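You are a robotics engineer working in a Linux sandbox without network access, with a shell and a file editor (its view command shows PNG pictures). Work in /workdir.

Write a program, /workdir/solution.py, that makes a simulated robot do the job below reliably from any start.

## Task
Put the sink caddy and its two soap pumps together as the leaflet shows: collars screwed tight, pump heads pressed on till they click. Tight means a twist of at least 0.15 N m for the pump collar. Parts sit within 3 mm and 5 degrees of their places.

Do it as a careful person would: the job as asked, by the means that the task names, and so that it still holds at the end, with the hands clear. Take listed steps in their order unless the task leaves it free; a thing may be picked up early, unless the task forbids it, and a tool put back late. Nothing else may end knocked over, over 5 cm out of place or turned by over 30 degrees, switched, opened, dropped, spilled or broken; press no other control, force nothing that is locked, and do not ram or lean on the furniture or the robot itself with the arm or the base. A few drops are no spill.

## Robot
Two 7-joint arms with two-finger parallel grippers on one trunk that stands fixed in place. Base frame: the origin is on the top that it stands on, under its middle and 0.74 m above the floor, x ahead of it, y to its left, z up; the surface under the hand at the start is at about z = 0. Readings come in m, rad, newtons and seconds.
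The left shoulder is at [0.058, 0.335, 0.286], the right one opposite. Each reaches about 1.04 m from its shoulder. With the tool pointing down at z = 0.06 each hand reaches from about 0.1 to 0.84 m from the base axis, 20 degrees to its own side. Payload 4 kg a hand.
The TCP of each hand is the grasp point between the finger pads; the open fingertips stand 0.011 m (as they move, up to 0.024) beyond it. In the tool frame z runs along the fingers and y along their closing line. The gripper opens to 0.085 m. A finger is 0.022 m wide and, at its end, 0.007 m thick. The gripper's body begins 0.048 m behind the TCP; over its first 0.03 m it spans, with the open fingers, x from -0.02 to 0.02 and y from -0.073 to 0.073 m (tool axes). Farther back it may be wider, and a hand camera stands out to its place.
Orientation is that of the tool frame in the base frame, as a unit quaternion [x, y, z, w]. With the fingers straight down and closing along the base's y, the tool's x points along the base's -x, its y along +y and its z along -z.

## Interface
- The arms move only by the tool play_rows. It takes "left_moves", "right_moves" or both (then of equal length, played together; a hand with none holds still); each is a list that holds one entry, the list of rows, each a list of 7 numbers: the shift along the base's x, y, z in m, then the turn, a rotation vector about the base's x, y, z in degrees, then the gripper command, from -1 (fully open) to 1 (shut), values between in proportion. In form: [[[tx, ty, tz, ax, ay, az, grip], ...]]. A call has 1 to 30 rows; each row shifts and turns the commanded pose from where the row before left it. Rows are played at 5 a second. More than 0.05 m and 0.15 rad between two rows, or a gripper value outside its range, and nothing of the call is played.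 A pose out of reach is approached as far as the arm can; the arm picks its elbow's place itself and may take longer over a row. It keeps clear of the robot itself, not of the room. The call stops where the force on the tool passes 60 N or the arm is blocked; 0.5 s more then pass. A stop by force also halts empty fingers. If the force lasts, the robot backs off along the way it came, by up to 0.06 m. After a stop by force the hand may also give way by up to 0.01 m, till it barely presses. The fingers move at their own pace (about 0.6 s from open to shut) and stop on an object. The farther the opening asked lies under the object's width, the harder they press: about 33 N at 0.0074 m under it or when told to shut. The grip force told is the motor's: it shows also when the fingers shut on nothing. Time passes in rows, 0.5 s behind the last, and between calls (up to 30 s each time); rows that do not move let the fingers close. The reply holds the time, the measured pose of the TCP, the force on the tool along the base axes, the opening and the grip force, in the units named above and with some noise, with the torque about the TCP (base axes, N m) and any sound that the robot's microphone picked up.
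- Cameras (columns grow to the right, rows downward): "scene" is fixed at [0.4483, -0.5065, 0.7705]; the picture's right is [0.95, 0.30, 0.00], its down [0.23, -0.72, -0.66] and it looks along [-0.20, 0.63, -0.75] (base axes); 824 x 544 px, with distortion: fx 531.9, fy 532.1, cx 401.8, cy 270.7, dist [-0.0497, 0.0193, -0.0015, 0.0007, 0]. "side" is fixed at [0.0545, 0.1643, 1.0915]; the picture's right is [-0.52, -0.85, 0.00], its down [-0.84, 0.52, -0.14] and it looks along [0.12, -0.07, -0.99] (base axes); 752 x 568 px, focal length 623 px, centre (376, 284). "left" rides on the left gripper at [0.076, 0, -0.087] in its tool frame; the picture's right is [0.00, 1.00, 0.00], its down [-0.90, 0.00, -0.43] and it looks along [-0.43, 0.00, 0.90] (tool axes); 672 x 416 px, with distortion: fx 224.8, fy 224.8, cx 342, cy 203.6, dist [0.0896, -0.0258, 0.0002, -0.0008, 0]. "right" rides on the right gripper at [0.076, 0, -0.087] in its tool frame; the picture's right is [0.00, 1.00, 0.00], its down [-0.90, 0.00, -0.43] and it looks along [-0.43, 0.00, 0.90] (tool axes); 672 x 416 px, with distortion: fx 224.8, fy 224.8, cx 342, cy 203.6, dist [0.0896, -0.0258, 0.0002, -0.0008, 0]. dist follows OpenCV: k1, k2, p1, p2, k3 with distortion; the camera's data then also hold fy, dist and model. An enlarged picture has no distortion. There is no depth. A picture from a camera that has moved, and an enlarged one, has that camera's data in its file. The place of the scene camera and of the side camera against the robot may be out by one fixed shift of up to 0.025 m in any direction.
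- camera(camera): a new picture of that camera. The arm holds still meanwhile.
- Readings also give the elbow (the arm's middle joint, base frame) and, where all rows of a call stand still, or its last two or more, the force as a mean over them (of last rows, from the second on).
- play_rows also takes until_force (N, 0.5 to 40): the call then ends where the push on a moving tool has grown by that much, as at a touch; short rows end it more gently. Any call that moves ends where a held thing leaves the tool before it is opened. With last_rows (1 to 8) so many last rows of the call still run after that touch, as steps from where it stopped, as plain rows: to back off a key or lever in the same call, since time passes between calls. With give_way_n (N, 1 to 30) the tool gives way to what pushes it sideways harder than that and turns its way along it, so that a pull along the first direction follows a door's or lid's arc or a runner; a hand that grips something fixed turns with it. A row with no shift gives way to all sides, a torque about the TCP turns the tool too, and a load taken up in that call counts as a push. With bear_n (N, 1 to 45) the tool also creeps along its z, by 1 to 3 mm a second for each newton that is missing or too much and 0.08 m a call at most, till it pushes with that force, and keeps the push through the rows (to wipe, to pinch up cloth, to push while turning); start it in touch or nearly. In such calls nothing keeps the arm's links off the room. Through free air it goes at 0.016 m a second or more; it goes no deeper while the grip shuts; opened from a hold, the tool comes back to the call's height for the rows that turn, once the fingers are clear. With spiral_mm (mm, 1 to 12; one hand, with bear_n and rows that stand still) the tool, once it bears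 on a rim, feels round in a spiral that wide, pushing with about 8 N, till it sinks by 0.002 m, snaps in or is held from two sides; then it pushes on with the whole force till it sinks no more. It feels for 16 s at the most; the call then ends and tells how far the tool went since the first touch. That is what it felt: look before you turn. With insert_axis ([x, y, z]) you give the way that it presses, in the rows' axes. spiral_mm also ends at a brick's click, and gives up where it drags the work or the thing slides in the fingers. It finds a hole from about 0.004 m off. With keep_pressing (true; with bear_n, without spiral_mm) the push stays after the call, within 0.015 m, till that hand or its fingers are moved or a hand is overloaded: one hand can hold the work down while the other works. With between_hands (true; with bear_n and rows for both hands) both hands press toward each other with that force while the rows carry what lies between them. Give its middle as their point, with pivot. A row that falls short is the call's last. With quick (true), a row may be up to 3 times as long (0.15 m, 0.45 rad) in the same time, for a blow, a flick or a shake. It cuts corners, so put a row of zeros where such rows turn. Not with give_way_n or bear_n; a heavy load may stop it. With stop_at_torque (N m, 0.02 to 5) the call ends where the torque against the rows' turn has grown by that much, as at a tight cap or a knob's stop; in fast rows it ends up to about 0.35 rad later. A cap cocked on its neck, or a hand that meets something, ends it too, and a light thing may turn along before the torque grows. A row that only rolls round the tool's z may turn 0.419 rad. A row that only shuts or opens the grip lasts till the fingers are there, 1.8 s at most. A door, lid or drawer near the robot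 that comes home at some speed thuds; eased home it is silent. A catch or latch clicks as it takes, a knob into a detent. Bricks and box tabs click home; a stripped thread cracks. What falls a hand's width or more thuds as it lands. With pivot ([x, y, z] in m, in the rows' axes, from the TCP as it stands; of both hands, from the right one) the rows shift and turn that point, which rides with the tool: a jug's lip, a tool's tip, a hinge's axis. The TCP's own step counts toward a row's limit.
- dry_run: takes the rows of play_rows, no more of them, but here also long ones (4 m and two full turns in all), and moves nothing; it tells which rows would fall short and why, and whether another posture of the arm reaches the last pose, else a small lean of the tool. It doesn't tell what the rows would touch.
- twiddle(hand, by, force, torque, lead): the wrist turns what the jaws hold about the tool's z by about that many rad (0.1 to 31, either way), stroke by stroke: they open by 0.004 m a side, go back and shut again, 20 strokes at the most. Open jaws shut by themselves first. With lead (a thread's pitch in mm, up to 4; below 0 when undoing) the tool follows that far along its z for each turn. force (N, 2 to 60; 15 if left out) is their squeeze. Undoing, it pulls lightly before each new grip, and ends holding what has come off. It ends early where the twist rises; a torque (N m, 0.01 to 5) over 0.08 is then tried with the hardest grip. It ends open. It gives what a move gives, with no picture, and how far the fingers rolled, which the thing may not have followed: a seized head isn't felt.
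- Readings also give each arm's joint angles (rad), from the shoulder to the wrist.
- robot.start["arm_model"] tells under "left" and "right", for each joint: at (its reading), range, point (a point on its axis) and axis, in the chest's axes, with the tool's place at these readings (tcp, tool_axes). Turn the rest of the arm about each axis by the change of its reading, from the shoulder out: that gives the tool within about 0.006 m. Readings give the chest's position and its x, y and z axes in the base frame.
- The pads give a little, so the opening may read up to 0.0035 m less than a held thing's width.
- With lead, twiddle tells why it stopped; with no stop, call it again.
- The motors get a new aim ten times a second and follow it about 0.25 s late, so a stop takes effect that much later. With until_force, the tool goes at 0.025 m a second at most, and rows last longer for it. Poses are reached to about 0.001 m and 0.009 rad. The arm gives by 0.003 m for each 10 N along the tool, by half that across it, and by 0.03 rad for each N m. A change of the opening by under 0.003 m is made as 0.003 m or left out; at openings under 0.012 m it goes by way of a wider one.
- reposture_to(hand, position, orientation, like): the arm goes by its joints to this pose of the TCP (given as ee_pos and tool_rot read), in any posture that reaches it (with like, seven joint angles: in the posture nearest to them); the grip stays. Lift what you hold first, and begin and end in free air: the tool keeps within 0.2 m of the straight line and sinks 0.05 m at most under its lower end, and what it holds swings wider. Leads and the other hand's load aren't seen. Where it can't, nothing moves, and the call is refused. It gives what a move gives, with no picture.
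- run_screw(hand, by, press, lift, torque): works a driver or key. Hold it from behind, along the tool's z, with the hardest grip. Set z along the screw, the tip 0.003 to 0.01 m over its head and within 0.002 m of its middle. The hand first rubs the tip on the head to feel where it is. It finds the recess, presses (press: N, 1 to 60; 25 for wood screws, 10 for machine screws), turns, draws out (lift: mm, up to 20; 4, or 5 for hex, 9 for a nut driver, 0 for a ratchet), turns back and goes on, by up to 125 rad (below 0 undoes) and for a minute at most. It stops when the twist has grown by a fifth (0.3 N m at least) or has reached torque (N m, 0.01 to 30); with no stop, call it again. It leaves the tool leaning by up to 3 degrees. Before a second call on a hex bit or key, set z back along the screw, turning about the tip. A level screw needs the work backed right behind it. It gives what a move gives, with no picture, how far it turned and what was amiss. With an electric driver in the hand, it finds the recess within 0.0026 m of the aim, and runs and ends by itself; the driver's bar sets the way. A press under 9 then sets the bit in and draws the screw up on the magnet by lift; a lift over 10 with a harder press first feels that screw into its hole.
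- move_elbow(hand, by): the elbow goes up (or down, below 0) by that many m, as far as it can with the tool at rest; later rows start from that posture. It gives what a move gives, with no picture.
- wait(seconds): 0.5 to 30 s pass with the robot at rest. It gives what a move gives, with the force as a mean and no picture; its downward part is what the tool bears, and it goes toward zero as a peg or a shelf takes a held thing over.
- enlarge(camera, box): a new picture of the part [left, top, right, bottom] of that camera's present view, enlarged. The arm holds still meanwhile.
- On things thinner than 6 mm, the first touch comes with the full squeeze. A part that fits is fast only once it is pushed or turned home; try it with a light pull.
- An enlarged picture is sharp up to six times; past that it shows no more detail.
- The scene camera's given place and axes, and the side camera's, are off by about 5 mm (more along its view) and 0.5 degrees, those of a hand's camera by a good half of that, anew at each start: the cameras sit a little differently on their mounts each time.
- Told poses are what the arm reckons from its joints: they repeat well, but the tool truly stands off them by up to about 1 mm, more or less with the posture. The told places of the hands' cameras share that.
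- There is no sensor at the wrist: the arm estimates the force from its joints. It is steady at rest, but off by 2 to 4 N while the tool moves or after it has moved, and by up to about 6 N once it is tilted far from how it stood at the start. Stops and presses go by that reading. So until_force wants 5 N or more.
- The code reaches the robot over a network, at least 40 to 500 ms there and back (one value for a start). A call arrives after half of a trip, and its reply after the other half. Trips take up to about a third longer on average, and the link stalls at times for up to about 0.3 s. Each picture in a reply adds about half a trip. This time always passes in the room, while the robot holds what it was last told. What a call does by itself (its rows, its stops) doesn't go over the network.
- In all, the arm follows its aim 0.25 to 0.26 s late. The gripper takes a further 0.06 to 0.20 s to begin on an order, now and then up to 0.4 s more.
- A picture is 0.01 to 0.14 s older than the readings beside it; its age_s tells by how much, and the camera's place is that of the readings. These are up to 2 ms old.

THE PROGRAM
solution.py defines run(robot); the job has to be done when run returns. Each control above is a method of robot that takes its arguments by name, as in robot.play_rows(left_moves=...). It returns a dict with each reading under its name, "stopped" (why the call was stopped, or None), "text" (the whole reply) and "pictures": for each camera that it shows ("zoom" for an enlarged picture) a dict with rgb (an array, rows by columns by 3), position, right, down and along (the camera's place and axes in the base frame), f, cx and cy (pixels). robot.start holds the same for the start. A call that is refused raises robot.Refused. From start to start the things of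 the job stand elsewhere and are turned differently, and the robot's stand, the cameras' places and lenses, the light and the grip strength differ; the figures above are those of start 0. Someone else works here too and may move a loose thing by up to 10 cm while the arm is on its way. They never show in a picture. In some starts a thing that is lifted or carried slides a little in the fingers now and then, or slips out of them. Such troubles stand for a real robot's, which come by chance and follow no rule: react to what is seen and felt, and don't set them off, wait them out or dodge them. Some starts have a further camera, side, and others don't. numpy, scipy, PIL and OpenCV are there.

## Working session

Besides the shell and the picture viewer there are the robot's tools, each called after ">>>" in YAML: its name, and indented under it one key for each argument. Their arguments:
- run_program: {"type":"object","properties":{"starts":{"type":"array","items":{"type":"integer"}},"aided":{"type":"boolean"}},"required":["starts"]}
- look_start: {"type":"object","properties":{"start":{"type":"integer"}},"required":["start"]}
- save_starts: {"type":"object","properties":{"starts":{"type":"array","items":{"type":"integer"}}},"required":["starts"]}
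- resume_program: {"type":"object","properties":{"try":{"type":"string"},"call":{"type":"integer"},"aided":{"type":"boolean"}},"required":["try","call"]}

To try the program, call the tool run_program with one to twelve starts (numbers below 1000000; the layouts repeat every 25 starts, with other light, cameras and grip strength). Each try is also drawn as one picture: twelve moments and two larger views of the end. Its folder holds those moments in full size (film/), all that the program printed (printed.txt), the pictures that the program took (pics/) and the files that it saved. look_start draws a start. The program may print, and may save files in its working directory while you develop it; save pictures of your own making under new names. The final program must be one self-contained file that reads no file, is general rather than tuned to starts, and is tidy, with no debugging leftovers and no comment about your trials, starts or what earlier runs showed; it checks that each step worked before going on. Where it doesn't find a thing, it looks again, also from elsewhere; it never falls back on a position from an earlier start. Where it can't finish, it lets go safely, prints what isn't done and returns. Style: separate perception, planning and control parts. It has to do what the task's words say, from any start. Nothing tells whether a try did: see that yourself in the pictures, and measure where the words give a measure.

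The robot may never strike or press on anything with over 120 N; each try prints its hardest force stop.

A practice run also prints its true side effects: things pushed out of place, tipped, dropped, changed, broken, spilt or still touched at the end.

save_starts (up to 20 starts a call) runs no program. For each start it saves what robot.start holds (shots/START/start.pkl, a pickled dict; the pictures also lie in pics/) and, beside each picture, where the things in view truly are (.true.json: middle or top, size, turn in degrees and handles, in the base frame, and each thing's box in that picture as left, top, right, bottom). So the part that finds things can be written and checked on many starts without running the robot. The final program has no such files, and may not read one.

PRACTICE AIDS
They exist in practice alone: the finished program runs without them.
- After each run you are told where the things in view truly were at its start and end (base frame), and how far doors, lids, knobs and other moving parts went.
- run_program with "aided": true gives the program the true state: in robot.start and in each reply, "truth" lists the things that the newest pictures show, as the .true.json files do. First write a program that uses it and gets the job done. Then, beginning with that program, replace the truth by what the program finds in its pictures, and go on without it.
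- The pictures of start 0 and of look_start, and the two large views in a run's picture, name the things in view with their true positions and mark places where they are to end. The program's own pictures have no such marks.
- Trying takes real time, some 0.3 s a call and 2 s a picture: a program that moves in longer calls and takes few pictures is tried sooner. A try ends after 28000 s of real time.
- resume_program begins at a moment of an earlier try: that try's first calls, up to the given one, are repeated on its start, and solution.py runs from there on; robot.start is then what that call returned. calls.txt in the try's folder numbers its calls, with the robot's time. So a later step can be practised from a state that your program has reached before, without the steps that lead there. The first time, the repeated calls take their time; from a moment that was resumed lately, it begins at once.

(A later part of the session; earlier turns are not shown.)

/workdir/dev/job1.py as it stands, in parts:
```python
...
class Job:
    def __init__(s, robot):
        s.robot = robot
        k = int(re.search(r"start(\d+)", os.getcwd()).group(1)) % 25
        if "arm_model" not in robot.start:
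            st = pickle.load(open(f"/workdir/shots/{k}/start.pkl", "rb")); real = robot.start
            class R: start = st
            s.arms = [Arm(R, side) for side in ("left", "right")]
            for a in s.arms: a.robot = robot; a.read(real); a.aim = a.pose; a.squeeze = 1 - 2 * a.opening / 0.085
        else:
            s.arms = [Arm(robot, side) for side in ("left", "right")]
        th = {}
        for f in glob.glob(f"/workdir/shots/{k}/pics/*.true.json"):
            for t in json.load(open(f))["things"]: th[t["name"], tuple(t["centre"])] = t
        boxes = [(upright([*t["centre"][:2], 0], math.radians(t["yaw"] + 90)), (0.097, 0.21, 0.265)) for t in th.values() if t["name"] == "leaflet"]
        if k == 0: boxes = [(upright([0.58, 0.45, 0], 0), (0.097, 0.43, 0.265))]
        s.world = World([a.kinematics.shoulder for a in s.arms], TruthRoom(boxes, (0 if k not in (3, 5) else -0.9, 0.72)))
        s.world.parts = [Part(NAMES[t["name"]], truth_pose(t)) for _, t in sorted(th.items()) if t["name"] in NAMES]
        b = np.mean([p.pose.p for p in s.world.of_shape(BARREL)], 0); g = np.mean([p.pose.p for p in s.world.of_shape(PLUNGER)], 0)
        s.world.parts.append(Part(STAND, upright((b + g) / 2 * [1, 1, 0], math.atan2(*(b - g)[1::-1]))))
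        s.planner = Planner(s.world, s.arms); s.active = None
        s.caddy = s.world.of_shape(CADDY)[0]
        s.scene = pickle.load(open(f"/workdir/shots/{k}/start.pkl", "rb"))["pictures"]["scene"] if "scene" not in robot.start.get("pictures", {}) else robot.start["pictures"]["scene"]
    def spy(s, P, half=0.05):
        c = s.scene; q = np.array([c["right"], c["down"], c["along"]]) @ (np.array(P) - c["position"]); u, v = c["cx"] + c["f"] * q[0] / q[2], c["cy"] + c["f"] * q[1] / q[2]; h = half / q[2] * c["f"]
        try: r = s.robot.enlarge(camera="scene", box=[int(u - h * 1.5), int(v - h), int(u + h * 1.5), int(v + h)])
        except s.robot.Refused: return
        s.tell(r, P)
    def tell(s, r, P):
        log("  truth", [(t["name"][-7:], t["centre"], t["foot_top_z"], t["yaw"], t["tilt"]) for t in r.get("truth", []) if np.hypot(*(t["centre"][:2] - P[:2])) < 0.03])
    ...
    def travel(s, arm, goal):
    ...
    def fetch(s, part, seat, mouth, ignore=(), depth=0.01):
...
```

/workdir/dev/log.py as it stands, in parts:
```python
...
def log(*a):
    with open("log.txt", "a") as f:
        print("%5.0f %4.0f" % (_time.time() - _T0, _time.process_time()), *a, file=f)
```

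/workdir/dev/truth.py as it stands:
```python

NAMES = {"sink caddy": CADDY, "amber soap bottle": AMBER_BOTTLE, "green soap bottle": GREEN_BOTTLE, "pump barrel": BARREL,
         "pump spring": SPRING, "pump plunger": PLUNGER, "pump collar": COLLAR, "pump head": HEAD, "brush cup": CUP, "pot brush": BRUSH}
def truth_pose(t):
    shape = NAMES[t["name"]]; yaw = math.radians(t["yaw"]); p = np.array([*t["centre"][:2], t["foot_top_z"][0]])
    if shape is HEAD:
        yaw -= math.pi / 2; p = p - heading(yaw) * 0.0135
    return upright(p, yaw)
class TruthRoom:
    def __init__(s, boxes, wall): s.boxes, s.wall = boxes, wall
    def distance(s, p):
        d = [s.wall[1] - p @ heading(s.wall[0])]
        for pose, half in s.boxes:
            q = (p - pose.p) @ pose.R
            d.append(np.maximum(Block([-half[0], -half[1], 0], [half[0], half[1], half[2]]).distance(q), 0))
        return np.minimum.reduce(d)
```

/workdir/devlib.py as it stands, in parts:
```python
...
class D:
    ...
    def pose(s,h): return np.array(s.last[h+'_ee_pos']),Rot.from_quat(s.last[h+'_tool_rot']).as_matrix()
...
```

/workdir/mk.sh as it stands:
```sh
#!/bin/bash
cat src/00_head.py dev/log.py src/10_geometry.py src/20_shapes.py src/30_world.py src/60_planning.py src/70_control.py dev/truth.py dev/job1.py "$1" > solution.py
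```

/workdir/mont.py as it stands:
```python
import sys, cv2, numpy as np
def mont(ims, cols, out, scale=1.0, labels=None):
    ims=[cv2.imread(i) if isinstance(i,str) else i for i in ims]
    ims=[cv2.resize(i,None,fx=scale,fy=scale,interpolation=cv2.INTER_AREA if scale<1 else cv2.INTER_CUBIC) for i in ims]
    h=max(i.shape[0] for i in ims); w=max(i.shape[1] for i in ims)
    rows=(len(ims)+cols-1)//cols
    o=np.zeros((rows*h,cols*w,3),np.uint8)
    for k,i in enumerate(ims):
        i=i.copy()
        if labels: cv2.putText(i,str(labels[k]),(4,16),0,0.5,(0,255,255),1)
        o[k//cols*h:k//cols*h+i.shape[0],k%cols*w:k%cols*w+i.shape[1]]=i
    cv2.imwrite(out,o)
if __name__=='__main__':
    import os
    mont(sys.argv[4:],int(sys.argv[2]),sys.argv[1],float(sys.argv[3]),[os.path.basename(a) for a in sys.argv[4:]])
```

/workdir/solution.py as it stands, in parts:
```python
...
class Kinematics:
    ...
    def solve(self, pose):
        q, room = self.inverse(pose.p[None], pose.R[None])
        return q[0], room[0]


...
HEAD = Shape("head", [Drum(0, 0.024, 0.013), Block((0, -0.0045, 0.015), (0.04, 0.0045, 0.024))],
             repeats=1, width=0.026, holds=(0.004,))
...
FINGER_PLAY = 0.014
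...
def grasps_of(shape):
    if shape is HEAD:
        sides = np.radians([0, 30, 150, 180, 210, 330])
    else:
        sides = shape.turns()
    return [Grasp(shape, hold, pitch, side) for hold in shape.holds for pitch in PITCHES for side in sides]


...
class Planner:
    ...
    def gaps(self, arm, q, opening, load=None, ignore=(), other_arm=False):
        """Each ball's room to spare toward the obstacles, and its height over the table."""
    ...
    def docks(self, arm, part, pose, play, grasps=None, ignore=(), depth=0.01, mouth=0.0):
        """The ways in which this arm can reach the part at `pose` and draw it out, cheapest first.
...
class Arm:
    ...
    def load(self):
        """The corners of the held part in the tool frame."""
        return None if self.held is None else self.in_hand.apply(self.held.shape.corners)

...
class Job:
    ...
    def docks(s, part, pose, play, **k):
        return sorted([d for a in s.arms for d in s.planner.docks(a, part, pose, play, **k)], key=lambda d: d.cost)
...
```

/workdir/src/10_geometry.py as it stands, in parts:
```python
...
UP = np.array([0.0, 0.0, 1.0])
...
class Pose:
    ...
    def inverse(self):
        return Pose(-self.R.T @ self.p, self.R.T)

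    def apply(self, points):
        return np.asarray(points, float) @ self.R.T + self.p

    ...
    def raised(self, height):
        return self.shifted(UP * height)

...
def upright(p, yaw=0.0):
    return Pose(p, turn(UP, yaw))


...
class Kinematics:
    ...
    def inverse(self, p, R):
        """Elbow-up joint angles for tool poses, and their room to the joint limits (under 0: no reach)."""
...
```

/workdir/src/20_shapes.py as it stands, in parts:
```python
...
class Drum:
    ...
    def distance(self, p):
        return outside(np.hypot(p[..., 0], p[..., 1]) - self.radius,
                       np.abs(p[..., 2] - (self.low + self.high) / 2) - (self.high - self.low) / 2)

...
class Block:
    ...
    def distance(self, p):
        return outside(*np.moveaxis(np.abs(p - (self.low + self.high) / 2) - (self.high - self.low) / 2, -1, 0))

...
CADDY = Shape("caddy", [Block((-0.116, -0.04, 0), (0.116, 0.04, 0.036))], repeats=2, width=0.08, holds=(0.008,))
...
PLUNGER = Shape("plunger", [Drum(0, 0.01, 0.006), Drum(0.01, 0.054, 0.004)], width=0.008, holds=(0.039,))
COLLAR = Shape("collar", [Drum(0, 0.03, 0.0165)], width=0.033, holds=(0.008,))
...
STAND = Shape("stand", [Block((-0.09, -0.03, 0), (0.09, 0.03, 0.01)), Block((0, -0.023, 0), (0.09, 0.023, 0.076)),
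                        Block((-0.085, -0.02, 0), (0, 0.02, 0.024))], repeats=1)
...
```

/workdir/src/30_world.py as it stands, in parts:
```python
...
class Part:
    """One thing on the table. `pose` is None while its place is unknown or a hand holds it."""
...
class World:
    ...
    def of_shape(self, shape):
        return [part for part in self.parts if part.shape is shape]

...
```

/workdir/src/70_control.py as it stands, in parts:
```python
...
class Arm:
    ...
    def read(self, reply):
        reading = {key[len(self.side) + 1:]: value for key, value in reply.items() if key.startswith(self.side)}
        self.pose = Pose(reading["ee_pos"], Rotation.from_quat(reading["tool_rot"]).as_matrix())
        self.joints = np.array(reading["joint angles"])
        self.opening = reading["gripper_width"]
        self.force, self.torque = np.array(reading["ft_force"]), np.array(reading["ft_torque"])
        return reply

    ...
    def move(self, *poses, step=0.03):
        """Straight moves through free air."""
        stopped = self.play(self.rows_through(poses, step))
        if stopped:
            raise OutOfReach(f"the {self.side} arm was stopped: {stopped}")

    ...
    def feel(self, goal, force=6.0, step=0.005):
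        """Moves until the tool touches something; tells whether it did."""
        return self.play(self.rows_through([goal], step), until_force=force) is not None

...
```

```bash
cd /workdir; for s in 25 50; do echo == $s; tail -n 12 runs/010_start$s/log.txt | cut -c1-420; done; echo == 75; grep -v "travel\|expected" runs/010_start75/log.txt | cut -c1-330 | sed 's/np.float64//g'
```

```text
== 25
  122    3 plan barrel 459 453 [('left', np.float64(0.0), np.float64(3.14), np.float64(0.55)), ('left', np.float64(0.0), np.float64(2.09), np.float64(0.88))]
  128    3 travel left 2 [ 0.224  -0.188   0.2569] dq 0.26
  138    3 grip barrel 0.0179 [ 0.2 -0.6  0.2]
  148    3 travel left 2 [0.3753 0.094  0.2639] dq 0.28
  150    3   truth [(' bottle', [0.375, 0.094, 0.06], [0.008, 0.112], 12.0, 0), (' barrel', [0.375, 0.094, 0.195], [0.142, 0.249], 132.0, 1)]
  150    3   expected [0.3748 0.0945 0.1423]
  162    3 feel True short by [-0.0003  0.0006  0.0001] [ 0.  -0.6  0.2]
  169    3   truth [(' bottle', [0.375, 0.094, 0.06], [0.008, 0.112], 12.0, 0), (' barrel', [0.375, 0.094, 0.072], [0.018, 0.125], 132.0, 0)]
  171    3   truth [(' bottle', [0.375, 0.094, 0.06], [0.008, 0.112], 12.0, 0), (' barrel', [0.375, 0.094, 0.072], [0.018, 0.125], 132.0, 0)]
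  172    4 plan barrel 446 0 None
  172    4 TROUBLE Trouble('no plan')
  177    4 [{'name': 'pump barrel', 'centre': [0.375, 0.094, 0.072], 'size': [0.025, 0.025, 0.107], 'yaw': 132.0, 'tilt': 0, 'foot_top_z': [0.018, 0.125]}, {'name': 'pump barrel', 'centre': [0.185, -0.168, 0.072], 'size': [0.025, 0.025, 0.107], 'yaw': 153.0, 'tilt': 0, 'foot_top_z': [0.018, 0.125]}]
== 50
   74    2 travel left 3 [ 0.311 -0.231  0.215] dq 0.57
   81    2 grip green bottle 0.0521 [-0.4  0.8  0.1]
   87    2 elbow left [ 0.937  0.869 -0.55   0.915  0.408  1.449 -0.946] [ 1.061  0.82  -0.209  0.922  0.152  1.41  -0.812] [ 1.15  0.81  0.    0.92 -0.    1.41 -0.73]
   92    2 travel left 2 [0.2247 0.062  0.215 ] dq 0.49
   93    2   truth [(' bottle', [0.225, 0.062, 0.187], [0.135, 0.239], -78.0, 1)]
   93    2   expected [0.2252 0.062  0.1355]
  100    2 feel True short by [ 0.     -0.0006  0.0006] [ 0.1 -0.8  0. ]
  106    2   truth [(' bottle', [0.225, 0.062, 0.06], [0.008, 0.112], -78.0, 0)]
  107    2   truth [(' bottle', [0.225, 0.062, 0.06], [0.008, 0.112], -78.0, 0)]
  108    2 plan barrel 459 0 None
  108    2 TROUBLE Trouble('no plan')
  112    2 [{'name': 'pump barrel', 'centre': [0.224, -0.187, 0.072], 'size': [0.025, 0.025, 0.107], 'yaw': 153.0, 'tilt': 0, 'foot_top_z': [0.018, 0.125]}, {'name': 'pump barrel', 'centre': [0.185, -0.168, 0.072], 'size': [0.025, 0.025, 0.107], 'yaw': 153.0, 'tilt': 0, 'foot_top_z': [0.018, 0.125]}]
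== 75
    0    1 plan amber bottle 60 152 [('right', (0.0), (1.57), (0.54)), ('right', (0.0), (4.71), (0.54))]
   19    1 grip amber bottle 0.052 [-1.7 -0.6  1.9]
   25    1 elbow right [ 1.656  0.773  0.77   1.166 -0.517  1.393 -1.213] [ 1.515  0.717  0.452  1.157 -0.3    1.33  -1.354] [ 1.29  0.7   0.    1.14  0.    1.3  -1.56]
   33    1   truth [(' bottle', [0.375, 0.095, 0.187], [0.135, 0.239], 12.0, 0)]
   38    1 feel True short by [0.0001 0.0002 0.0232] [-0.5 -0.4 -0.4]
   39    1   truth [(' bottle', [0.375, 0.095, 0.083], [0.031, 0.135], 12.0, 0)]
   52    1 spiral stopped in row 2 (right hand): it sank and bears again, or is held from two sides; the commanded pose is now the measured one [-0.0006 -0.0005  0.0002] [-0.3 -2.7  1.6]
   58    1   truth [(' bottle', [0.375, 0.093, 0.06], [0.008, 0.112], 12.0, 0)]
   59    1   truth [(' bottle', [0.375, 0.093, 0.06], [0.008, 0.112], 12.0, 0)]
   60    1 plan green bottle 106 128 [('left', (0.0), (0.0), (0.54)), ('left', (0.0), (3.14), (0.8))]
   71    1 elbow left [-0.997 -0.255  0.429  1.979  0.105  1.396 -0.178] [-0.997 -0.255  0.429  1.979  0.105  1.396 -0.178] [-1.58 -0.21  0.    1.97  0.    1.39  0.  ]
   89    1 grip green bottle 0.052 [3.3 2.1 1. ]
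   99    2   truth [(' bottle', [0.224, 0.062, 0.184], [0.131, 0.236], 12.0, 0)]
  103    2 feel True short by [ 0.0002 -0.0001  0.0265] [ 1.6 -0.3  3.1]
  105    2   truth [(' bottle', [0.225, 0.061, 0.083], [0.031, 0.135], 12.0, 0)]
  118    2 spiral stopped in row 2 (left hand): it sank and bears again, or is held from two sides; the commanded pose is now the measured one [0.0019 0.0009 0.0035] [-0.6  0.8  3. ]
  124    2   truth [(' bottle', [0.226, 0.062, 0.06], [0.008, 0.112], 12.0, 0)]
  126    2   truth [(' bottle', [0.226, 0.062, 0.06], [0.008, 0.112], 12.0, 0)]
  127    3 plan barrel 459 459 [('left', (0.0), (3.14), (0.55)), ('left', (0.0), (0.52), (0.88))]
  141    3 grip barrel 0.018 [ 2.2 -0.3  2.5]
  156    3   truth [(' bottle', [0.375, 0.093, 0.06], [0.008, 0.112], 12.0, 0), (' barrel', [0.377, 0.095, 0.198], [0.144, 0.251], 57.0, 0)]
  169    3 feel True short by [-0.0006 -0.0004 -0.0012] [ 1.6 -0.1  0.6]
  175    3   truth [(' bottle', [0.375, 0.093, 0.06], [0.008, 0.112], 12.0, 0), (' barrel', [0.375, 0.094, 0.072], [0.018, 0.125], 58.0, 0)]
  176    3   truth [(' bottle', [0.375, 0.093, 0.06], [0.008, 0.112], 12.0, 0), (' barrel', [0.375, 0.094, 0.072], [0.018, 0.125], 58.0, 0)]
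  178    4 plan barrel 446 517 [('left', (0.0), (0.26), (0.54)), ('left', (0.0), (3.4), (1.54))]
  182    4 elbow left [ 0.054  0.347 -0.789  1.693  0.264  1.213  1.503] [ 0.188  0.305 -0.59   1.698  0.183  1.194  1.585] [0.64 0.25 0.   1.72 0.   1.18 1.77]
  194    4 grip barrel 0.0172 [1.3 0.9 2.5]
  204    4 elbow left [ 0.899  0.646 -0.789  1.295  0.449  1.379  1.679] [ 1.288  0.525 -0.063  1.314  0.033  1.302  2.002] [1.32 0.52 0.   1.32 0.   1.3  2.03]
  221    4   truth [(' bottle', [0.226, 0.062, 0.06], [0.008, 0.112], 12.0, 0), (' barrel', [0.226, 0.062, 0.195], [0.141, 0.248], 12.0, 1)]
  233    4 feel True short by [ 0.0005 -0.0003  0.001 ] [3.1 0.6 2.9]
  240    4   truth [(' bottle', [0.226, 0.062, 0.06], [0.008, 0.112], 12.0, 0), (' barrel', [0.227, 0.062, 0.072], [0.018, 0.125], 12.0, 0)]
  241    4   truth [(' bottle', [0.226, 0.062, 0.06], [0.008, 0.112], 12.0, 0), (' barrel', [0.227, 0.062, 0.072], [0.018, 0.125], 12.0, 0)]
  242    5 plan spring 387 483 [('left', (0.0), (3.67), (0.57)), ('left', (0.0), (0.26), (0.82))]
  244    5 elbow left [ 1.588  0.059  0.614  1.957 -0.04   1.133 -1.435] [ 1.588  0.059  0.614  1.957 -0.04   1.133 -1.435] [ 1.02  0.07  0.    1.93 -0.    1.14 -1.49]
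  247    5 reposture left [ 1.005  0.072 -0.014  1.932  0.005  1.14  -1.497] [ 1.02  0.07  0.    1.93 -0.    1.14 -1.49]
  261    5 grip spring 0.0116 [3.4 0.7 2.2]
  267    5 elbow left [ 0.89   1.054 -0.468  0.621  0.405  1.525  1.34 ] [ 0.916  1.042 -0.365  0.623  0.316  1.515  1.37 ] [1.01 1.01 0.   0.65 0.   1.48 1.48]
  272    5   truth [(' bottle', [0.375, 0.093, 0.06], [0.008, 0.112], 12.0, 0), (' barrel', [0.375, 0.094, 0.072], [0.018, 0.125], 58.0, 0), (' spring', [0.373, 0.093, 0.168], [0.155, 0.181], -3.0, 1)]
  277    5 feel False short by [ 0.0005 -0.0002 -0.002 ] [2.5 1.1 1.7]
  283    5   truth [(' bottle', [0.375, 0.093, 0.06], [0.008, 0.112], 12.0, 0), (' barrel', [0.374, 0.093, 0.072], [0.018, 0.125], 58.0, 0), (' spring', [0.374, 0.092, 0.095], [0.082, 0.108], -4.0, 0)]
  285    5   truth [(' bottle', [0.375, 0.093, 0.06], [0.008, 0.112], 12.0, 0), (' barrel', [0.374, 0.093, 0.072], [0.018, 0.125], 58.0, 0), (' spring', [0.374, 0.092, 0.095], [0.082, 0.108], -4.0, 0)]
  285    6 plan spring 101 550 [('right', (0.26), (2.62), (0.88)), ('right', (0.26), (5.5), (1.13))]
  288    6 elbow left [ 0.257  0.379 -0.508  1.843  0.216  0.97   1.813] [ 0.475  0.342 -0.213  1.85   0.082  0.956  1.946] [0.64 0.33 0.   1.86 0.   0.95 2.03]
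  301    6 elbow right [-0.607 -0.33   0.67   1.988  0.206  1.419 -0.349] [-0.799 -0.286  0.557  1.984  0.152  1.403 -0.257] [-1.58 -0.21  0.    1.97  0.    1.39  0.  ]
  304    6 reposture right [-1.501 -0.218  0.058  1.972  0.012  1.386 -0.012] [-1.58 -0.21  0.    1.97  0.    1.39  0.  ]
  324    6 grip spring 0.0116 [-0.1 -0.1  1.8]
  333    6 elbow right [ 1.026  0.852 -0.565  1.14   0.162  1.302 -1.4  ] [ 1.155  0.799 -0.274  1.147 -0.059  1.297 -1.253] [ 1.29  0.78  0.    1.15 -0.25  1.31 -1.12]
  343    6   truth [(' spring', [0.224, 0.063, 0.167], [0.154, 0.18], -3.0, 1), (' bottle', [0.226, 0.062, 0.06], [0.008, 0.112], 12.0, 0), (' barrel', [0.227, 0.062, 0.072], [0.018, 0.125], 12.0, 0)]
  348    6 feel True short by [0.0002 0.0007 0.0114] [-1.2 -1.8  2.3]
  350    6   truth [(' spring', [0.224, 0.063, 0.138], [0.125, 0.151], -3.0, 1), (' bottle', [0.226, 0.062, 0.06], [0.008, 0.112], 12.0, 0), (' barrel', [0.227, 0.062, 0.072], [0.018, 0.125], 12.0, 0)]
  377    6 spiral stopped in row 2 (right hand): it sank and bears again, or is held from two sides; the commanded pose is now the measured one [ 0.0059 -0.0036 -0.0031] [-1.8 -1.7  2. ]
  384    6   truth [(' spring', [0.228, 0.063, 0.095], [0.082, 0.108], 7.0, 0), (' bottle', [0.227, 0.062, 0.06], [0.008, 0.112], 12.0, 0), (' barrel', [0.227, 0.063, 0.072], [0.018, 0.125], 12.0, 0)]
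  385    6   truth [(' spring', [0.228, 0.063, 0.095], [0.082, 0.108], 7.0, 0), (' bottle', [0.227, 0.062, 0.06], [0.008, 0.112], 12.0, 0), (' barrel', [0.227, 0.063, 0.072], [0.018, 0.125], 12.0, 0)]
  386    7 plan plunger 102 483 [('left', (0.0), (3.14), (0.72)), ('left', (0.0), (0.26), (0.82))]
  389    7 elbow right [ 0.883  0.557 -0.723  1.677  0.618  1.244  0.747] [ 1.108  0.48  -0.363  1.686  0.44   1.155  0.911] [1.36 0.45 0.   1.69 0.27 1.11 1.07]
  401    7 elbow left [-0.564 -0.339  0.698  1.984  0.213  1.424 -0.363] [-0.761 -0.291  0.586  1.983  0.157  1.407 -0.265] [-1.58 -0.21  0.    1.97  0.    1.39  0.  ]
  404    7 reposture left [-1.504 -0.216  0.051  1.97   0.016  1.386 -0.021] [-1.58 -0.21  0.    1.97  0.    1.39  0.  ]
  421    7 grip plunger 0.008 [2.1 0.3 0.4]
  429    7 elbow left [ 0.878  0.675 -0.883  1.522  0.543  1.203 -1.381] [ 1.286  0.517 -0.166  1.539  0.091  1.091 -1.004] [ 1.4   0.51  0.    1.54  0.    1.09 -0.93]
  438    7   truth [(' bottle', [0.375, 0.093, 0.06], [0.008, 0.112], 12.0, 0), (' barrel', [0.374, 0.093, 0.072], [0.018, 0.125], 58.0, 0), ('plunger', [0.376, 0.094, 0.182], [0.155, 0.209], 27.0, 1), (' spring', [0.374, 0.092, 0.095], [0.082, 0.108], -4.0, 0)]
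  445    7 feel True short by [-0.0004 -0.0011  0.0176] [1.5 1.8 3.9]
  451    7   truth [(' bottle', [0.375, 0.093, 0.06], [0.008, 0.112], 12.0, 0), (' barrel', [0.376, 0.093, 0.072], [0.018, 0.125], 58.0, 0), ('plunger', [0.376, 0.093, 0.135], [0.108, 0.162], 27.0, 0), (' spring', [0.376, 0.093, 0.095], [0.082, 0.108], -4.0, 0)]
  453    7   truth [(' bottle', [0.375, 0.093, 0.06], [0.008, 0.112], 12.0, 0), (' barrel', [0.376, 0.093, 0.072], [0.018, 0.125], 58.0, 0), ('plunger', [0.376, 0.093, 0.135], [0.108, 0.162], 27.0, 0), (' spring', [0.376, 0.093, 0.095], [0.082, 0.108], -4.0, 0)]
  453    8 plan plunger 262 544 [('left', (0.0), (3.14), (0.54)), ('left', (0.0), (2.62), (1.27))]
  456    8 elbow left [ 0.161  0.37  -0.642  1.796  0.251  1.058  1.775] [ 0.325  0.33  -0.412  1.801  0.152  1.04   1.876] [0.64 0.3  0.   1.81 0.   1.03 2.03]
  469    8 grip plunger 0.008 [2.  1.6 1.7]
  479    8   truth [(' spring', [0.228, 0.063, 0.095], [0.082, 0.108], 7.0, 0), (' bottle', [0.227, 0.062, 0.06], [0.008, 0.112], 12.0, 0), (' barrel', [0.227, 0.063, 0.072], [0.018, 0.125], 12.0, 0), ('plunger', [0.225, 0.063, 0.182], [0.155, 0.209], 162.0, 1)]
  484    8 feel True short by [-0.0002  0.0004  0.0342] [0.  0.9 1.7]
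  486    8   truth [(' spring', [0.228, 0.063, 0.095], [0.082, 0.108], 7.0, 0), (' bottle', [0.227, 0.062, 0.06], [0.008, 0.112], 12.0, 0), (' barrel', [0.227, 0.063, 0.072], [0.018, 0.125], 12.0, 0), ('plunger', [0.224, 0.062, 0.152], [0.125, 0.179], 162.0, 0)]
  537    8 spiral None [0.0004 0.0013 0.033 ] [ 2.8 -1.6  8.5]
  545    8   truth [(' spring', [0.224, 0.064, 0.095], [0.082, 0.108], 8.0, 0), (' bottle', [0.226, 0.063, 0.06], [0.008, 0.112], 13.0, 0), (' barrel', [0.224, 0.063, 0.072], [0.018, 0.125], 13.0, 0)]
  546    8   truth [(' spring', [0.224, 0.064, 0.095], [0.082, 0.108], 8.0, 0), (' bottle', [0.226, 0.063, 0.06], [0.008, 0.112], 13.0, 0), (' barrel', [0.224, 0.063, 0.072], [0.018, 0.125], 13.0, 0)]
```

```bash
cd /workdir && for s in 25 50; do echo == $s; grep -v "travel\|elbow" runs/010_start$s/log.txt | head -18| cut -c1-230 | sed 's/np.float64//g'; done; ls runs/010_start75/pics/*.png | tr '\n' ' ' | sed 's/runs.010_start75.pics.//g'; tail -32 runs/010_start75/calls.txt | tr '\n' ';'
```

```text
== 25
    0    1 plan amber bottle 60 153 [('right', (0.0), (1.57), (0.54)), ('right', (0.0), (4.71), (0.54))]
   22    1 grip amber bottle 0.0521 [ 0.8 -0.1  1.6]
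   40    1   truth [(' bottle', [0.375, 0.094, 0.187], [0.135, 0.239], 12.0, 0)]
   40    1   expected [0.3752 0.0947 0.1352]
   47    1 feel True short by [-0.0005  0.0006  0.0003] [-0.2  0.1  2.2]
   54    1   truth [(' bottle', [0.375, 0.094, 0.06], [0.008, 0.112], 12.0, 0)]
   56    1   truth [(' bottle', [0.375, 0.094, 0.06], [0.008, 0.112], 12.0, 0)]
   56    1 plan green bottle 106 130 [('left', (0.0), (0.0), (0.54)), ('left', (0.0), (3.14), (0.8))]
   73    1 reposture left [-1.524 -0.215  0.042  1.969  0.009  1.388 -0.009] [-1.58 -0.21  0.    1.97  0.    1.39  0.  ]
   91    2 grip green bottle 0.0521 [-0.4  0.   0.2]
  106    2   truth [(' bottle', [0.225, 0.062, 0.187], [0.135, 0.24], 12.0, 0)]
  106    2   expected [0.2247 0.0629 0.1351]
  112    2 feel True short by [ 0.0003 -0.0002  0.0228] [-1.2 -1.4  0.9]
  119    2   truth [(' bottle', [0.237, 0.064, 0.074], [0.017, 0.131], 12.0, 15)]
  121    2   truth [(' bottle', [0.237, 0.064, 0.074], [0.017, 0.131], 12.0, 15)]
  122    3 plan barrel 459 453 [('left', (0.0), (3.14), (0.55)), ('left', (0.0), (2.09), (0.88))]
  138    3 grip barrel 0.0179 [ 0.2 -0.6  0.2]
  150    3   truth [(' bottle', [0.375, 0.094, 0.06], [0.008, 0.112], 12.0, 0), (' barrel', [0.375, 0.094, 0.195], [0.142, 0.249], 132.0, 1)]
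== 50
    0    1 plan amber bottle 60 152 [('right', (0.0), (1.57), (0.54)), ('right', (0.0), (4.71), (0.54))]
   21    1 grip amber bottle 0.0521 [ 0.3 -0.2  0.8]
   35    1   truth [(' bottle', [0.376, 0.093, 0.187], [0.135, 0.239], 12.0, 0)]
   35    1   expected [0.3756 0.0937 0.1347]
   40    1 feel True short by [-0.     -0.0001  0.0227] [ 0.1 -1.4  3.2]
   47    1   truth [(' bottle', [0.376, 0.093, 0.06], [0.008, 0.112], 12.0, 0)]
   49    1   truth [(' bottle', [0.376, 0.093, 0.06], [0.008, 0.112], 12.0, 0)]
   49    1 plan green bottle 106 130 [('left', (0.0), (0.0), (0.54)), ('left', (0.0), (1.57), (0.8))]
   64    1 reposture left [-1.497 -0.216  0.059  1.97   0.016  1.384 -0.021] [-1.58 -0.21  0.    1.97  0.    1.39  0.01]
   81    2 grip green bottle 0.0521 [-0.4  0.8  0.1]
   93    2   truth [(' bottle', [0.225, 0.062, 0.187], [0.135, 0.239], -78.0, 1)]
   93    2   expected [0.2252 0.062  0.1355]
  100    2 feel True short by [ 0.     -0.0006  0.0006] [ 0.1 -0.8  0. ]
  106    2   truth [(' bottle', [0.225, 0.062, 0.06], [0.008, 0.112], -78.0, 0)]
  107    2   truth [(' bottle', [0.225, 0.062, 0.06], [0.008, 0.112], -78.0, 0)]
  108    2 plan barrel 459 0 None
  108    2 TROUBLE Trouble('no plan')
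  112    2 [{'name': 'pump barrel', 'centre': [0.224, -0.187, 0.072], 'size': [0.025, 0.025, 0.107], 'yaw': 153.0, 'tilt': 0, 'foot_top_z': [0.018, 0.125]}, {'name': 'pump barrel', 'centre': [0.185, -0.168, 0.072], 'size': [0.025,
000_left.png 000_right.png 000_scene.png 000_side.png 005_right.png 015_right.png 018_zoom.png 024_right.png 025_zoom.png 034_left.png 043_left.png 046_zoom.png 052_left.png 053_zoom.png 057_left.png 066_left.png 073_left.png 074_zoom.png 079_left.png 090_left.png 097_left.png 098_zoom.png 104_left.png 113_left.png 120_left.png 121_zoom.png 132_right.png 141_right.png 144_zoom.png 150_right.png 151_zoom.png 160_left.png 170_left.png 176_left.png 177_zoom.png 181_left.png 189_left.png 192_zoom.png 198_left.png 199_zoom.png 139 263.3 s play_rows;140 264.8 s play_rows;141 267.1 s move_elbow;142 271.4 s play_rows;143 271.5 s camera;144 272.6 s play_rows;145 274.8 s play_rows;146 275.8 s play_rows;147 276.9 s play_rows;148 277.7 s play_rows;149 277.8 s camera;150 278.0 s enlarge;151 280.0 s play_rows;152 281.4 s move_elbow;153 285.7 s play_rows;154 285.8 s camera;155 287.3 s play_rows;156 289.6 s play_rows;157 290.8 s play_rows;158 291.9 s play_rows;159 293.3 s play_rows;160 295.4 s play_rows;161 295.5 s camera;162 296.6 s play_rows;163 298.0 s play_rows;164 298.1 s enlarge;165 315.4 s play_rows;166 316.9 s play_rows;167 318.0 s play_rows;168 318.8 s play_rows;169 319.0 s camera;170 319.2 s enlarge;
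```

```bash
cd /workdir && P=runs/010_start75/pics; python3 mont.py tmp/a.png 3 0.6 $P/018_zoom.png $P/046_zoom.png $P/144_zoom.png $P/177_zoom.png $P/192_zoom.png runs/010_start25/pics/05*_zoom.png $P/066_left.png $P/170_left.png $P/113_left.png
```

```text
(no output)
```

View /workdir/tmp/a.png

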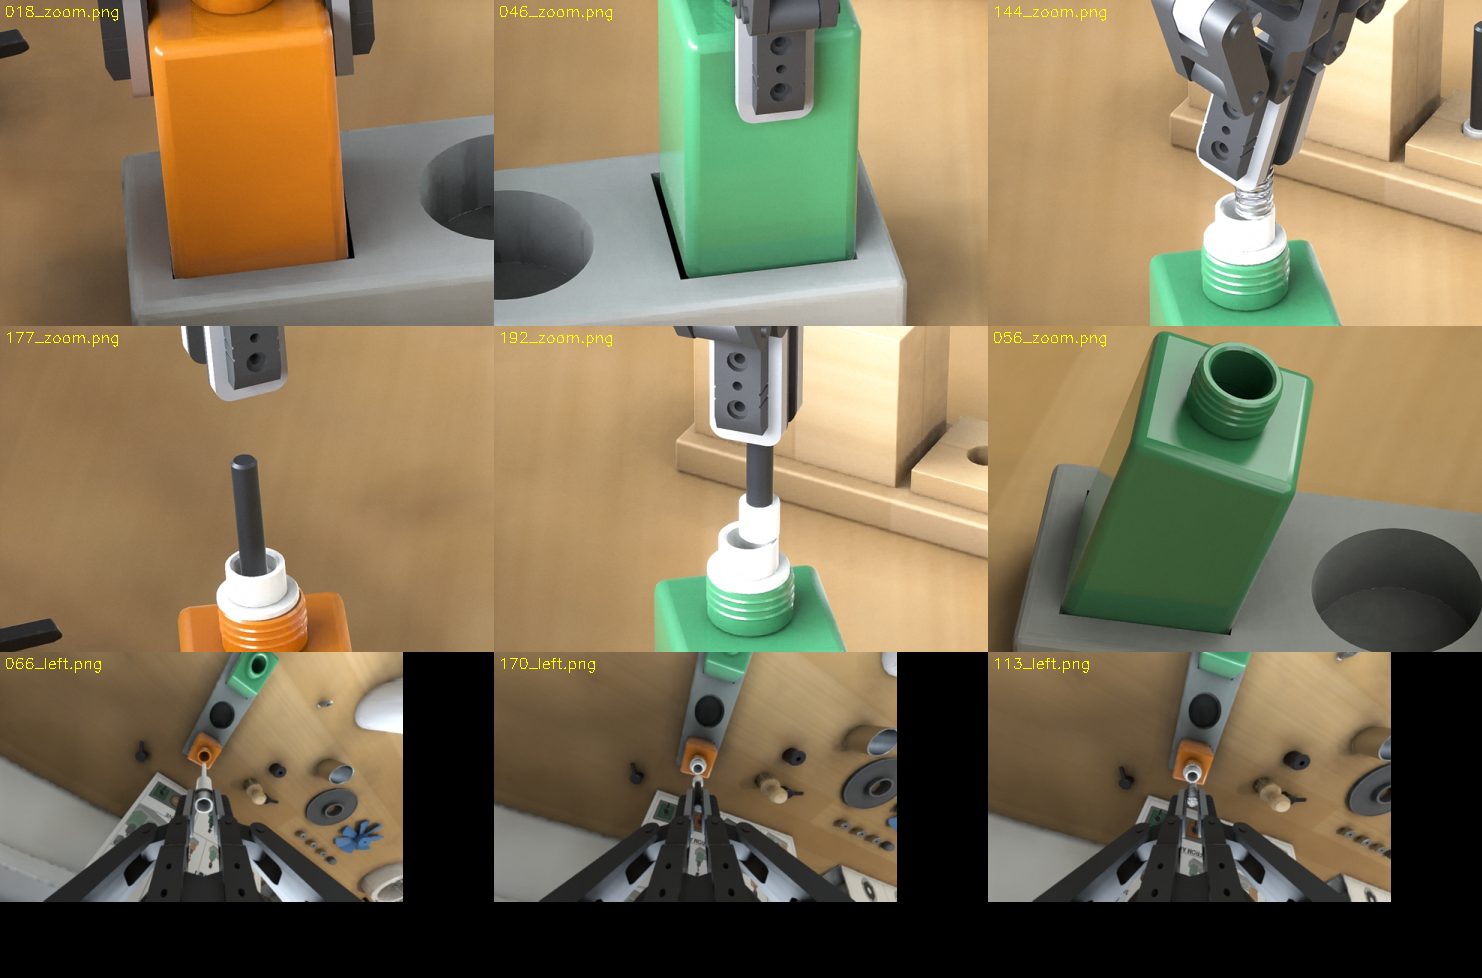

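```bash
cd /workdir && cat >> dev/job1.py <<'E'
    def resync(s):
        th = {}
        for cam in ("side", "scene"):
            for t in s.robot.camera(camera=cam)["truth"]: th[t["name"], tuple(t["centre"])] = t
        old = [p for p in s.world.parts if p.shape is STAND]
        s.world.parts = [Part(NAMES[t["name"]], truth_pose(t)) for _, t in sorted(th.items()) if t["name"] in NAMES] + old
        s.caddy = s.world.of_shape(CADDY)[0]
        for p in s.world.parts: p.fitted = CADDY.distance(s.caddy.pose.inverse().apply(p.pose.p) * [1, 1, 0]) <= 0
    def at(s, shape, P):
        return min(s.world.of_shape(shape), key=lambda p: np.linalg.norm((p.pose.p - P)[:2]) if p.pose else 9)
    def raw(s, arm, name, **k):
        r = arm.read(getattr(s.robot, name)(**k)); arm.aim = arm.pose
        log(name, k, "->", r["stopped"], "|", [l for l in r["text"].split("\n") if not l.startswith(("left", "right", "chest", "truth"))][:6], arm.pose.p, round(arm.pose.yaw, 2), arm.joints[6], arm.opening, arm.force, arm.torque)
        return r
E
cat > dev/m2.py <<'E'
def run(robot):
    j = Job(robot); j.resync()
    P = j.at(PLUNGER, j.seat(-1, 0).p).pose.p; log("plunger", P)
    part = j.at(COLLAR, np.array([0.296, 0.287, 0]))
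    seat = upright([*P[:2], 0.111])
    dock = j.fetch(part, seat, 0.162); arm = dock.arm
    arm.in_hand = dock.grasp.tool.inverse()
    j.travel(arm, dock.hover)
    r = robot.camera(camera=arm.side); j.tell(r, P); log("expected", (arm.pose @ arm.in_hand).p)
    robot.enlarge(camera=arm.side, box=[262, 150, 422, 250])
    goal = dock.way[0]
    arm.move(goal.raised(0.056), step=0.02); j.spy(P + UP * 0.05); robot.enlarge(camera=arm.side, box=[262, 180, 422, 280])
    hit = arm.feel(goal.raised(-0.004)); log("feel", hit, arm.pose.p - goal.p, arm.force); j.spy(P + UP * 0.02)
    robot.enlarge(camera=arm.side, box=[262, 200, 422, 300])
    for i in range(3):
        j.raw(arm, "twiddle", hand=arm.side, by=6.3, force=15, torque=0.25, lead=3); j.spy(P + UP * 0.02)
E
./mk.sh dev/m2.py
```

```text
(no output)
```

>>> resume_program:
  try: "010_start75"
  call: 150
  aided: true

```text
start 75: the program crashed; ended at 279 s after 2 calls; force stops 0; side effects: none; picture: runs/011_start75/film.png
truly, at the start (base frame, m): sink caddy middle [0.3, 0.078, 0.018], turned -168.0 degrees; amber soap bottle middle [0.216, 0.221, 0.052], turned -105.0 degrees; pump barrel middle [0.224, -0.188, 0.072], turned 153.0 degrees; pump spring middle [0.14, 0.229, 0.013], turned -145.0 degrees; pump plunger middle [0.143, -0.147, 0.041], turned 153.0 degrees; green soap bottle middle [0.311, -0.231, 0.052], turned -24.0 degrees; pump barrel middle [0.184, -0.168, 0.072], turned 153.0 degrees; pump spring middle [0.415, -0.238, 0.013], turned 7.0 degrees; pump plunger middle [0.108, -0.129, 0.041], turned 153.0 degrees; brush cup middle [0.207, 0.382, 0.024], turned 62.0 degrees; pot brush middle [0.374, 0.276, 0.041], turned 76.0 degrees; pump collar middle [0.296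, 0.287, 0.015], turned 55.0 degrees; pump head middle [0.368, 0.349, 0.012], turned -153.0 degrees; pump collar middle [0.098, 0.074, 0.015], turned -171.0 degrees; pump head middle [0.492, -0.011, 0.012], turned -60.0 degrees; thumb nut middle [0.385, 0.608, 0.008], turned 180.0 degrees
truly, at the end (base frame, m): sink caddy middle [0.3, 0.078, 0.018], turned -168.0 degrees; amber soap bottle middle [0.375, 0.093, 0.06], turned 12.0 degrees; pump barrel middle [0.376, 0.093, 0.072], turned 58.0 degrees; pump plunger middle [0.376, 0.093, 0.135], turned 27.0 degrees; green soap bottle middle [0.227, 0.062, 0.06], turned 12.0 degrees; pump barrel middle [0.227, 0.063, 0.072], turned 12.0 degrees; pump plunger middle [0.108, -0.129, 0.041], turned 153.0 degrees; brush cup middle [0.207, 0.382, 0.024], turned 62.0 degrees; pot brush middle [0.374, 0.276, 0.041], turned 76.0 degrees; pump collar middle [0.296, 0.287, 0.015], turned 55.0 degrees; pump head middle [0.368, 0.349, 0.012], turned -153.0 degrees; pump collar middle [0.098, 0.074, 0.015], turned -171.0 degrees; pump head middle [0.492, -0.011, 0.012], turned -60.0 degrees; leaflet middle [0.601, 0.266, 0.133], turned -86.0 degrees; drip stand middle [0.165, -0.158, 0.038], turned -117.0 degrees
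Traceback (most recent call last):
  File "solution.py", line 837, in run
    dock = j.fetch(part, seat, 0.162); arm = dock.arm
  File "solution.py", line 800, in fetch
    if not pair: raise Trouble("no plan")
                 ^^^^^^^^^^^^^^^^^^^^^^^^
<run_path>.Trouble: no plan
```

```bash
cd /workdir; cat runs/011_start75/log.txt; grep -n "" dev/job1.py | sed -n '/def fetch/,/gave up/p' | head -8
```

```text
  419    1 plunger [0.376 0.093 0.108]
  420    1 plan collar 0 0 None
92:    def fetch(s, part, seat, mouth, ignore=(), depth=0.01):
93:        for attempt in range(4):
94:            picks = s.docks(part, part.pose, FINGER_PLAY, depth={BARREL: 0.065, PLUNGER: 0.02}.get(part.shape, 0.01))
95:            puts = s.docks(part, seat, RELEASE_PLAY, depth=mouth - seat.p[2] + 0.01, mouth=mouth, ignore=ignore)
96:            pair = s.planner.best_pair(picks, puts)
97:            log("plan", part.shape.name, len(picks), len(puts), pair and [(d.arm.side, round(d.grasp.pitch, 2), round(d.grasp.side, 2), round(d.cost, 2)) for d in pair])
98:            if not pair: raise Trouble("no plan")
99:            try: s.take(part, pair[0]); return pair[1]
```

```bash
cd /workdir && ls runs/011_start75/pics runs/011_start75| tr '\n' ' '; cd tmp/start0 && python3 - <<'E'
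import sys,pickle,time
sys.path.insert(0,'/workdir')
from solution import *
class R: start=pickle.load(open('/workdir/shots/0/start.pkl','rb'))
j=Job(R)
for shape in (COLLAR,HEAD):
  for part in j.world.of_shape(shape):
    print(part.pose.p,len(j.docks(part, part.pose, FINGER_PLAY)))
    g=grasps_of(shape)[0]; t=part.pose@g.tool; a=j.arms[0]; q,room=a.kinematics.solve(t)
    gap,h=j.planner.gaps(a,q[None],shape.width+0.014,ignore=(part,)); print(room,gap.min(),gap.argmin(),h.min())
E
```

```text
runs/011_start75: calls.txt film film.png log.txt pics printed.txt solution.py  runs/011_start75/pics: 178_zoom.json 178_zoom.png 179_side.json 179_side.png 180_scene.json 180_scene.png [0.098 0.074 0.   ] 91
0.06764894785963005 -0.00451475720321823 12 0.009213576606647712
[0.296 0.287 0.   ] 73
0.008187212178416559 0.0043980350174087236 45 0.009213576606647466
[0.3741 0.337  0.    ] 40
0.2391141078143546 0.012968056037288669 23 0.004744895898619698
[ 0.5037 -0.0042  0.    ] 0
1.0803379410911491 -0.032749999999999835 15 0.004744895898619861
```

```bash
cd /workdir && grep -h "^\['stopped" runs/*/printed.txt | rev | cut -c1-120 | rev; sed -i 's/if "arm_model" not in robot.start:/log(list(robot.start), robot.start["t"])\n        if robot.start["t"] > 0:/' dev/job1.py && ./mk.sh dev/m2.py
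```

```text
bash: rev: command not found
bash: rev: command not found
```

>>> resume_program:
  try: "010_start75"
  call: 150
  aided: true

```text
start 75: the program ran to its end; ended at 411 s after 31 calls; force stops 0; side effects: none; picture: runs/012_start75/film.png
truly, at the start (base frame, m): sink caddy middle [0.3, 0.078, 0.018], turned -168.0 degrees; amber soap bottle middle [0.216, 0.221, 0.052], turned -105.0 degrees; pump barrel middle [0.224, -0.188, 0.072], turned 153.0 degrees; pump spring middle [0.14, 0.229, 0.013], turned -145.0 degrees; pump plunger middle [0.143, -0.147, 0.041], turned 153.0 degrees; green soap bottle middle [0.311, -0.231, 0.052], turned -24.0 degrees; pump barrel middle [0.184, -0.168, 0.072], turned 153.0 degrees; pump spring middle [0.415, -0.238, 0.013], turned 7.0 degrees; pump plunger middle [0.108, -0.129, 0.041], turned 153.0 degrees; brush cup middle [0.207, 0.382, 0.024], turned 62.0 degrees; pot brush middle [0.374, 0.276, 0.041], turned 76.0 degrees; pump collar middle [0.296, 0.287, 0.015], turned 55.0 degrees; pump head middle [0.368, 0.349, 0.012], turned -153.0 degrees; pump collar middle [0.098, 0.074, 0.015], turned -171.0 degrees; pump head middle [0.492, -0.011, 0.012], turned -60.0 degrees; thumb nut middle [0.385, 0.608, 0.008], turned 180.0 degrees
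truly, at the end (base frame, m): sink caddy middle [0.3, 0.078, 0.018], turned -168.0 degrees; amber soap bottle middle [0.375, 0.093, 0.06], turned 9.0 degrees; pump barrel middle [0.375, 0.093, 0.072], turned 55.0 degrees; pump plunger middle [0.375, 0.093, 0.135], turned 27.0 degrees; green soap bottle middle [0.227, 0.062, 0.06], turned 12.0 degrees; pump barrel middle [0.227, 0.063, 0.072], turned 12.0 degrees; pump plunger middle [0.108, -0.129, 0.041], turned 153.0 degrees; brush cup middle [0.207, 0.382, 0.024], turned 62.0 degrees; pot brush middle [0.374, 0.276, 0.041], turned 76.0 degrees; pump collar middle [0.375, 0.093, 0.114], turned 14.0 degrees; pump head middle [0.368, 0.349, 0.012], turned -153.0 degrees; pump collar middle [0.098, 0.074, 0.015], turned -171.0 degrees; pump head middle [0.492, -0.011, 0.012], turned -60.0 degrees; leaflet middle [0.601, 0.266, 0.133], turned -86.0 degrees; drip stand middle [0.165, -0.158, 0.038], turned -117.0 degrees; grease filter middle [0.265, 0.515, 0.009], turned 180.0 degrees
```

```bash
cd /workdir; cut -c1-700 runs/012_start75/log.txt | sed 's/np.float64//g' | tail -n +2; tail -8 runs/012_start75/calls.txt; python3 mont.py tmp/a.png 3 0.6 $(ls runs/012_start75/pics/*zoom.png | tail -n +2)
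```

```text
    4    0 plunger [0.376 0.093 0.108]
    5    1 plan collar 129 472 [('right', (0.0), (2.09), (0.55)), ('right', (0.0), (2.36), (0.68))]
    7    1 elbow left [ 0.161  0.37  -0.642  1.796  0.251  1.058  1.775] [ 0.326  0.328 -0.408  1.801  0.15   1.04   1.876] [0.64 0.3  0.   1.81 0.   1.03 2.03]
   15    1 travel left 2 [0.0602 0.55   0.33  ] dq 0.76
   19    1 elbow right [-0.513 -0.358  0.721  1.988  0.234  1.431 -0.4  ] [-1.374 -0.222  0.154  1.974  0.033  1.386 -0.051] [-1.58 -0.22  0.    1.97 -0.    1.39  0.01]
   28    1 travel right 3 [0.296  0.287  0.1658] dq 1.11
   36    1 grip collar 0.0328 [-1.1 -0.8  2.1]
   44    1 elbow right [ 0.937  1.157 -1.093  0.703  0.946  1.606  1.499] [ 1.114  0.998 -0.286  0.724  0.239  1.44   1.745] [ 1.2   0.98  0.    0.73 -0.    1.43  1.85]
   47    1 travel right 2 [0.376  0.093  0.2228] dq 0.19
   49    1   truth [(' bottle', [0.375, 0.093, 0.06], [0.008, 0.112], 12.0, 0), (' barrel', [0.376, 0.093, 0.072], [0.018, 0.125], 58.0, 0), ('plunger', [0.376, 0.093, 0.135], [0.108, 0.162], 27.0, 0), (' collar', [0.376, 0.093, 0.207], [0.191, 0.222], 16.0, 1)]
   49    1 expected [0.3763 0.0928 0.1923]
   53    1   truth [(' bottle', [0.375, 0.093, 0.06], [0.008, 0.112], 12.0, 0), (' barrel', [0.376, 0.093, 0.072], [0.018, 0.125], 58.0, 0), ('plunger', [0.376, 0.093, 0.135], [0.108, 0.162], 27.0, 0), (' collar', [0.376, 0.093, 0.182], [0.166, 0.197], 16.0, 0)]
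   59    1 feel True [-0.0003  0.0003 -0.0022] [-0.8 -0.8  1.2]
   61    1   truth [(' bottle', [0.376, 0.093, 0.06], [0.008, 0.112], 12.0, 0), (' barrel', [0.376, 0.093, 0.072], [0.018, 0.125], 58.0, 0), ('plunger', [0.376, 0.093, 0.135], [0.108, 0.162], 27.0, 0), (' collar', [0.376, 0.093, 0.123], [0.108, 0.138], 16.0, 0)]
  102    1 twiddle {'hand': 'right', 'by': 6.3, 'force': 15, 'torque': 0.25, 'lead': 3} -> None | ['t: 344.6', 'fingers rolled: 6.301', 'strokes: 3'] [0.3752 0.093  0.1368] 0.0 -1.48 0.0504 [-0.7  0.8  0.8] [-0.18 -0.26 -0.04]
  104    1   truth [(' bottle', [0.375, 0.093, 0.06], [0.008, 0.112], 9.0, 0), (' barrel', [0.375, 0.093, 0.072], [0.018, 0.125], 55.0, 0), ('plunger', [0.375, 0.093, 0.135], [0.108, 0.162], 24.0, 0), (' collar', [0.375, 0.093, 0.12], [0.105, 0.135], 15.0, 0)]
  151    1 twiddle {'hand': 'right', 'by': 6.3, 'force': 15, 'torque': 0.25, 'lead': 3} -> None | ['t: 377.9', 'fingers rolled: 6.301', 'strokes: 4'] [0.3744 0.093  0.1348] 0.0 -1.571 0.05 [ 0.4 -2.   1.1] [ 0.39  0.07 -0.1 ]
  153    2   truth [(' bottle', [0.375, 0.093, 0.06], [0.008, 0.112], 9.0, 0), (' barrel', [0.375, 0.093, 0.072], [0.018, 0.125], 55.0, 0), ('plunger', [0.375, 0.093, 0.135], [0.108, 0.162], 24.0, 0), (' collar', [0.375, 0.093, 0.117], [0.102, 0.132], 14.0, 0)]
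  217    2 twiddle {'hand': 'right', 'by': 6.3, 'force': 15, 'torque': 0.25, 'lead': 3} -> None | ['t: 411.1', 'fingers rolled: 6.301', 'strokes: 4'] [0.3741 0.093  0.1322] 0.0 -1.595 0.05 [-0.6 -0.9 -0.1] [ 0.08 -0.11 -0.08]
  219    2   truth [(' bottle', [0.375, 0.093, 0.06], [0.008, 0.112], 9.0, 0), (' barrel', [0.375, 0.093, 0.072], [0.018, 0.125], 55.0, 0), ('plunger', [0.375, 0.093, 0.135], [0.108, 0.162], 27.0, 0), (' collar', [0.375, 0.093, 0.114], [0.099, 0.129], 14.0, 0)]
174 321.5 s enlarge
175 321.7 s enlarge
176 344.6 s twiddle
177 344.8 s enlarge
178 377.9 s twiddle
179 378.0 s enlarge
180 411.1 s twiddle
181 411.2 s enlarge
```

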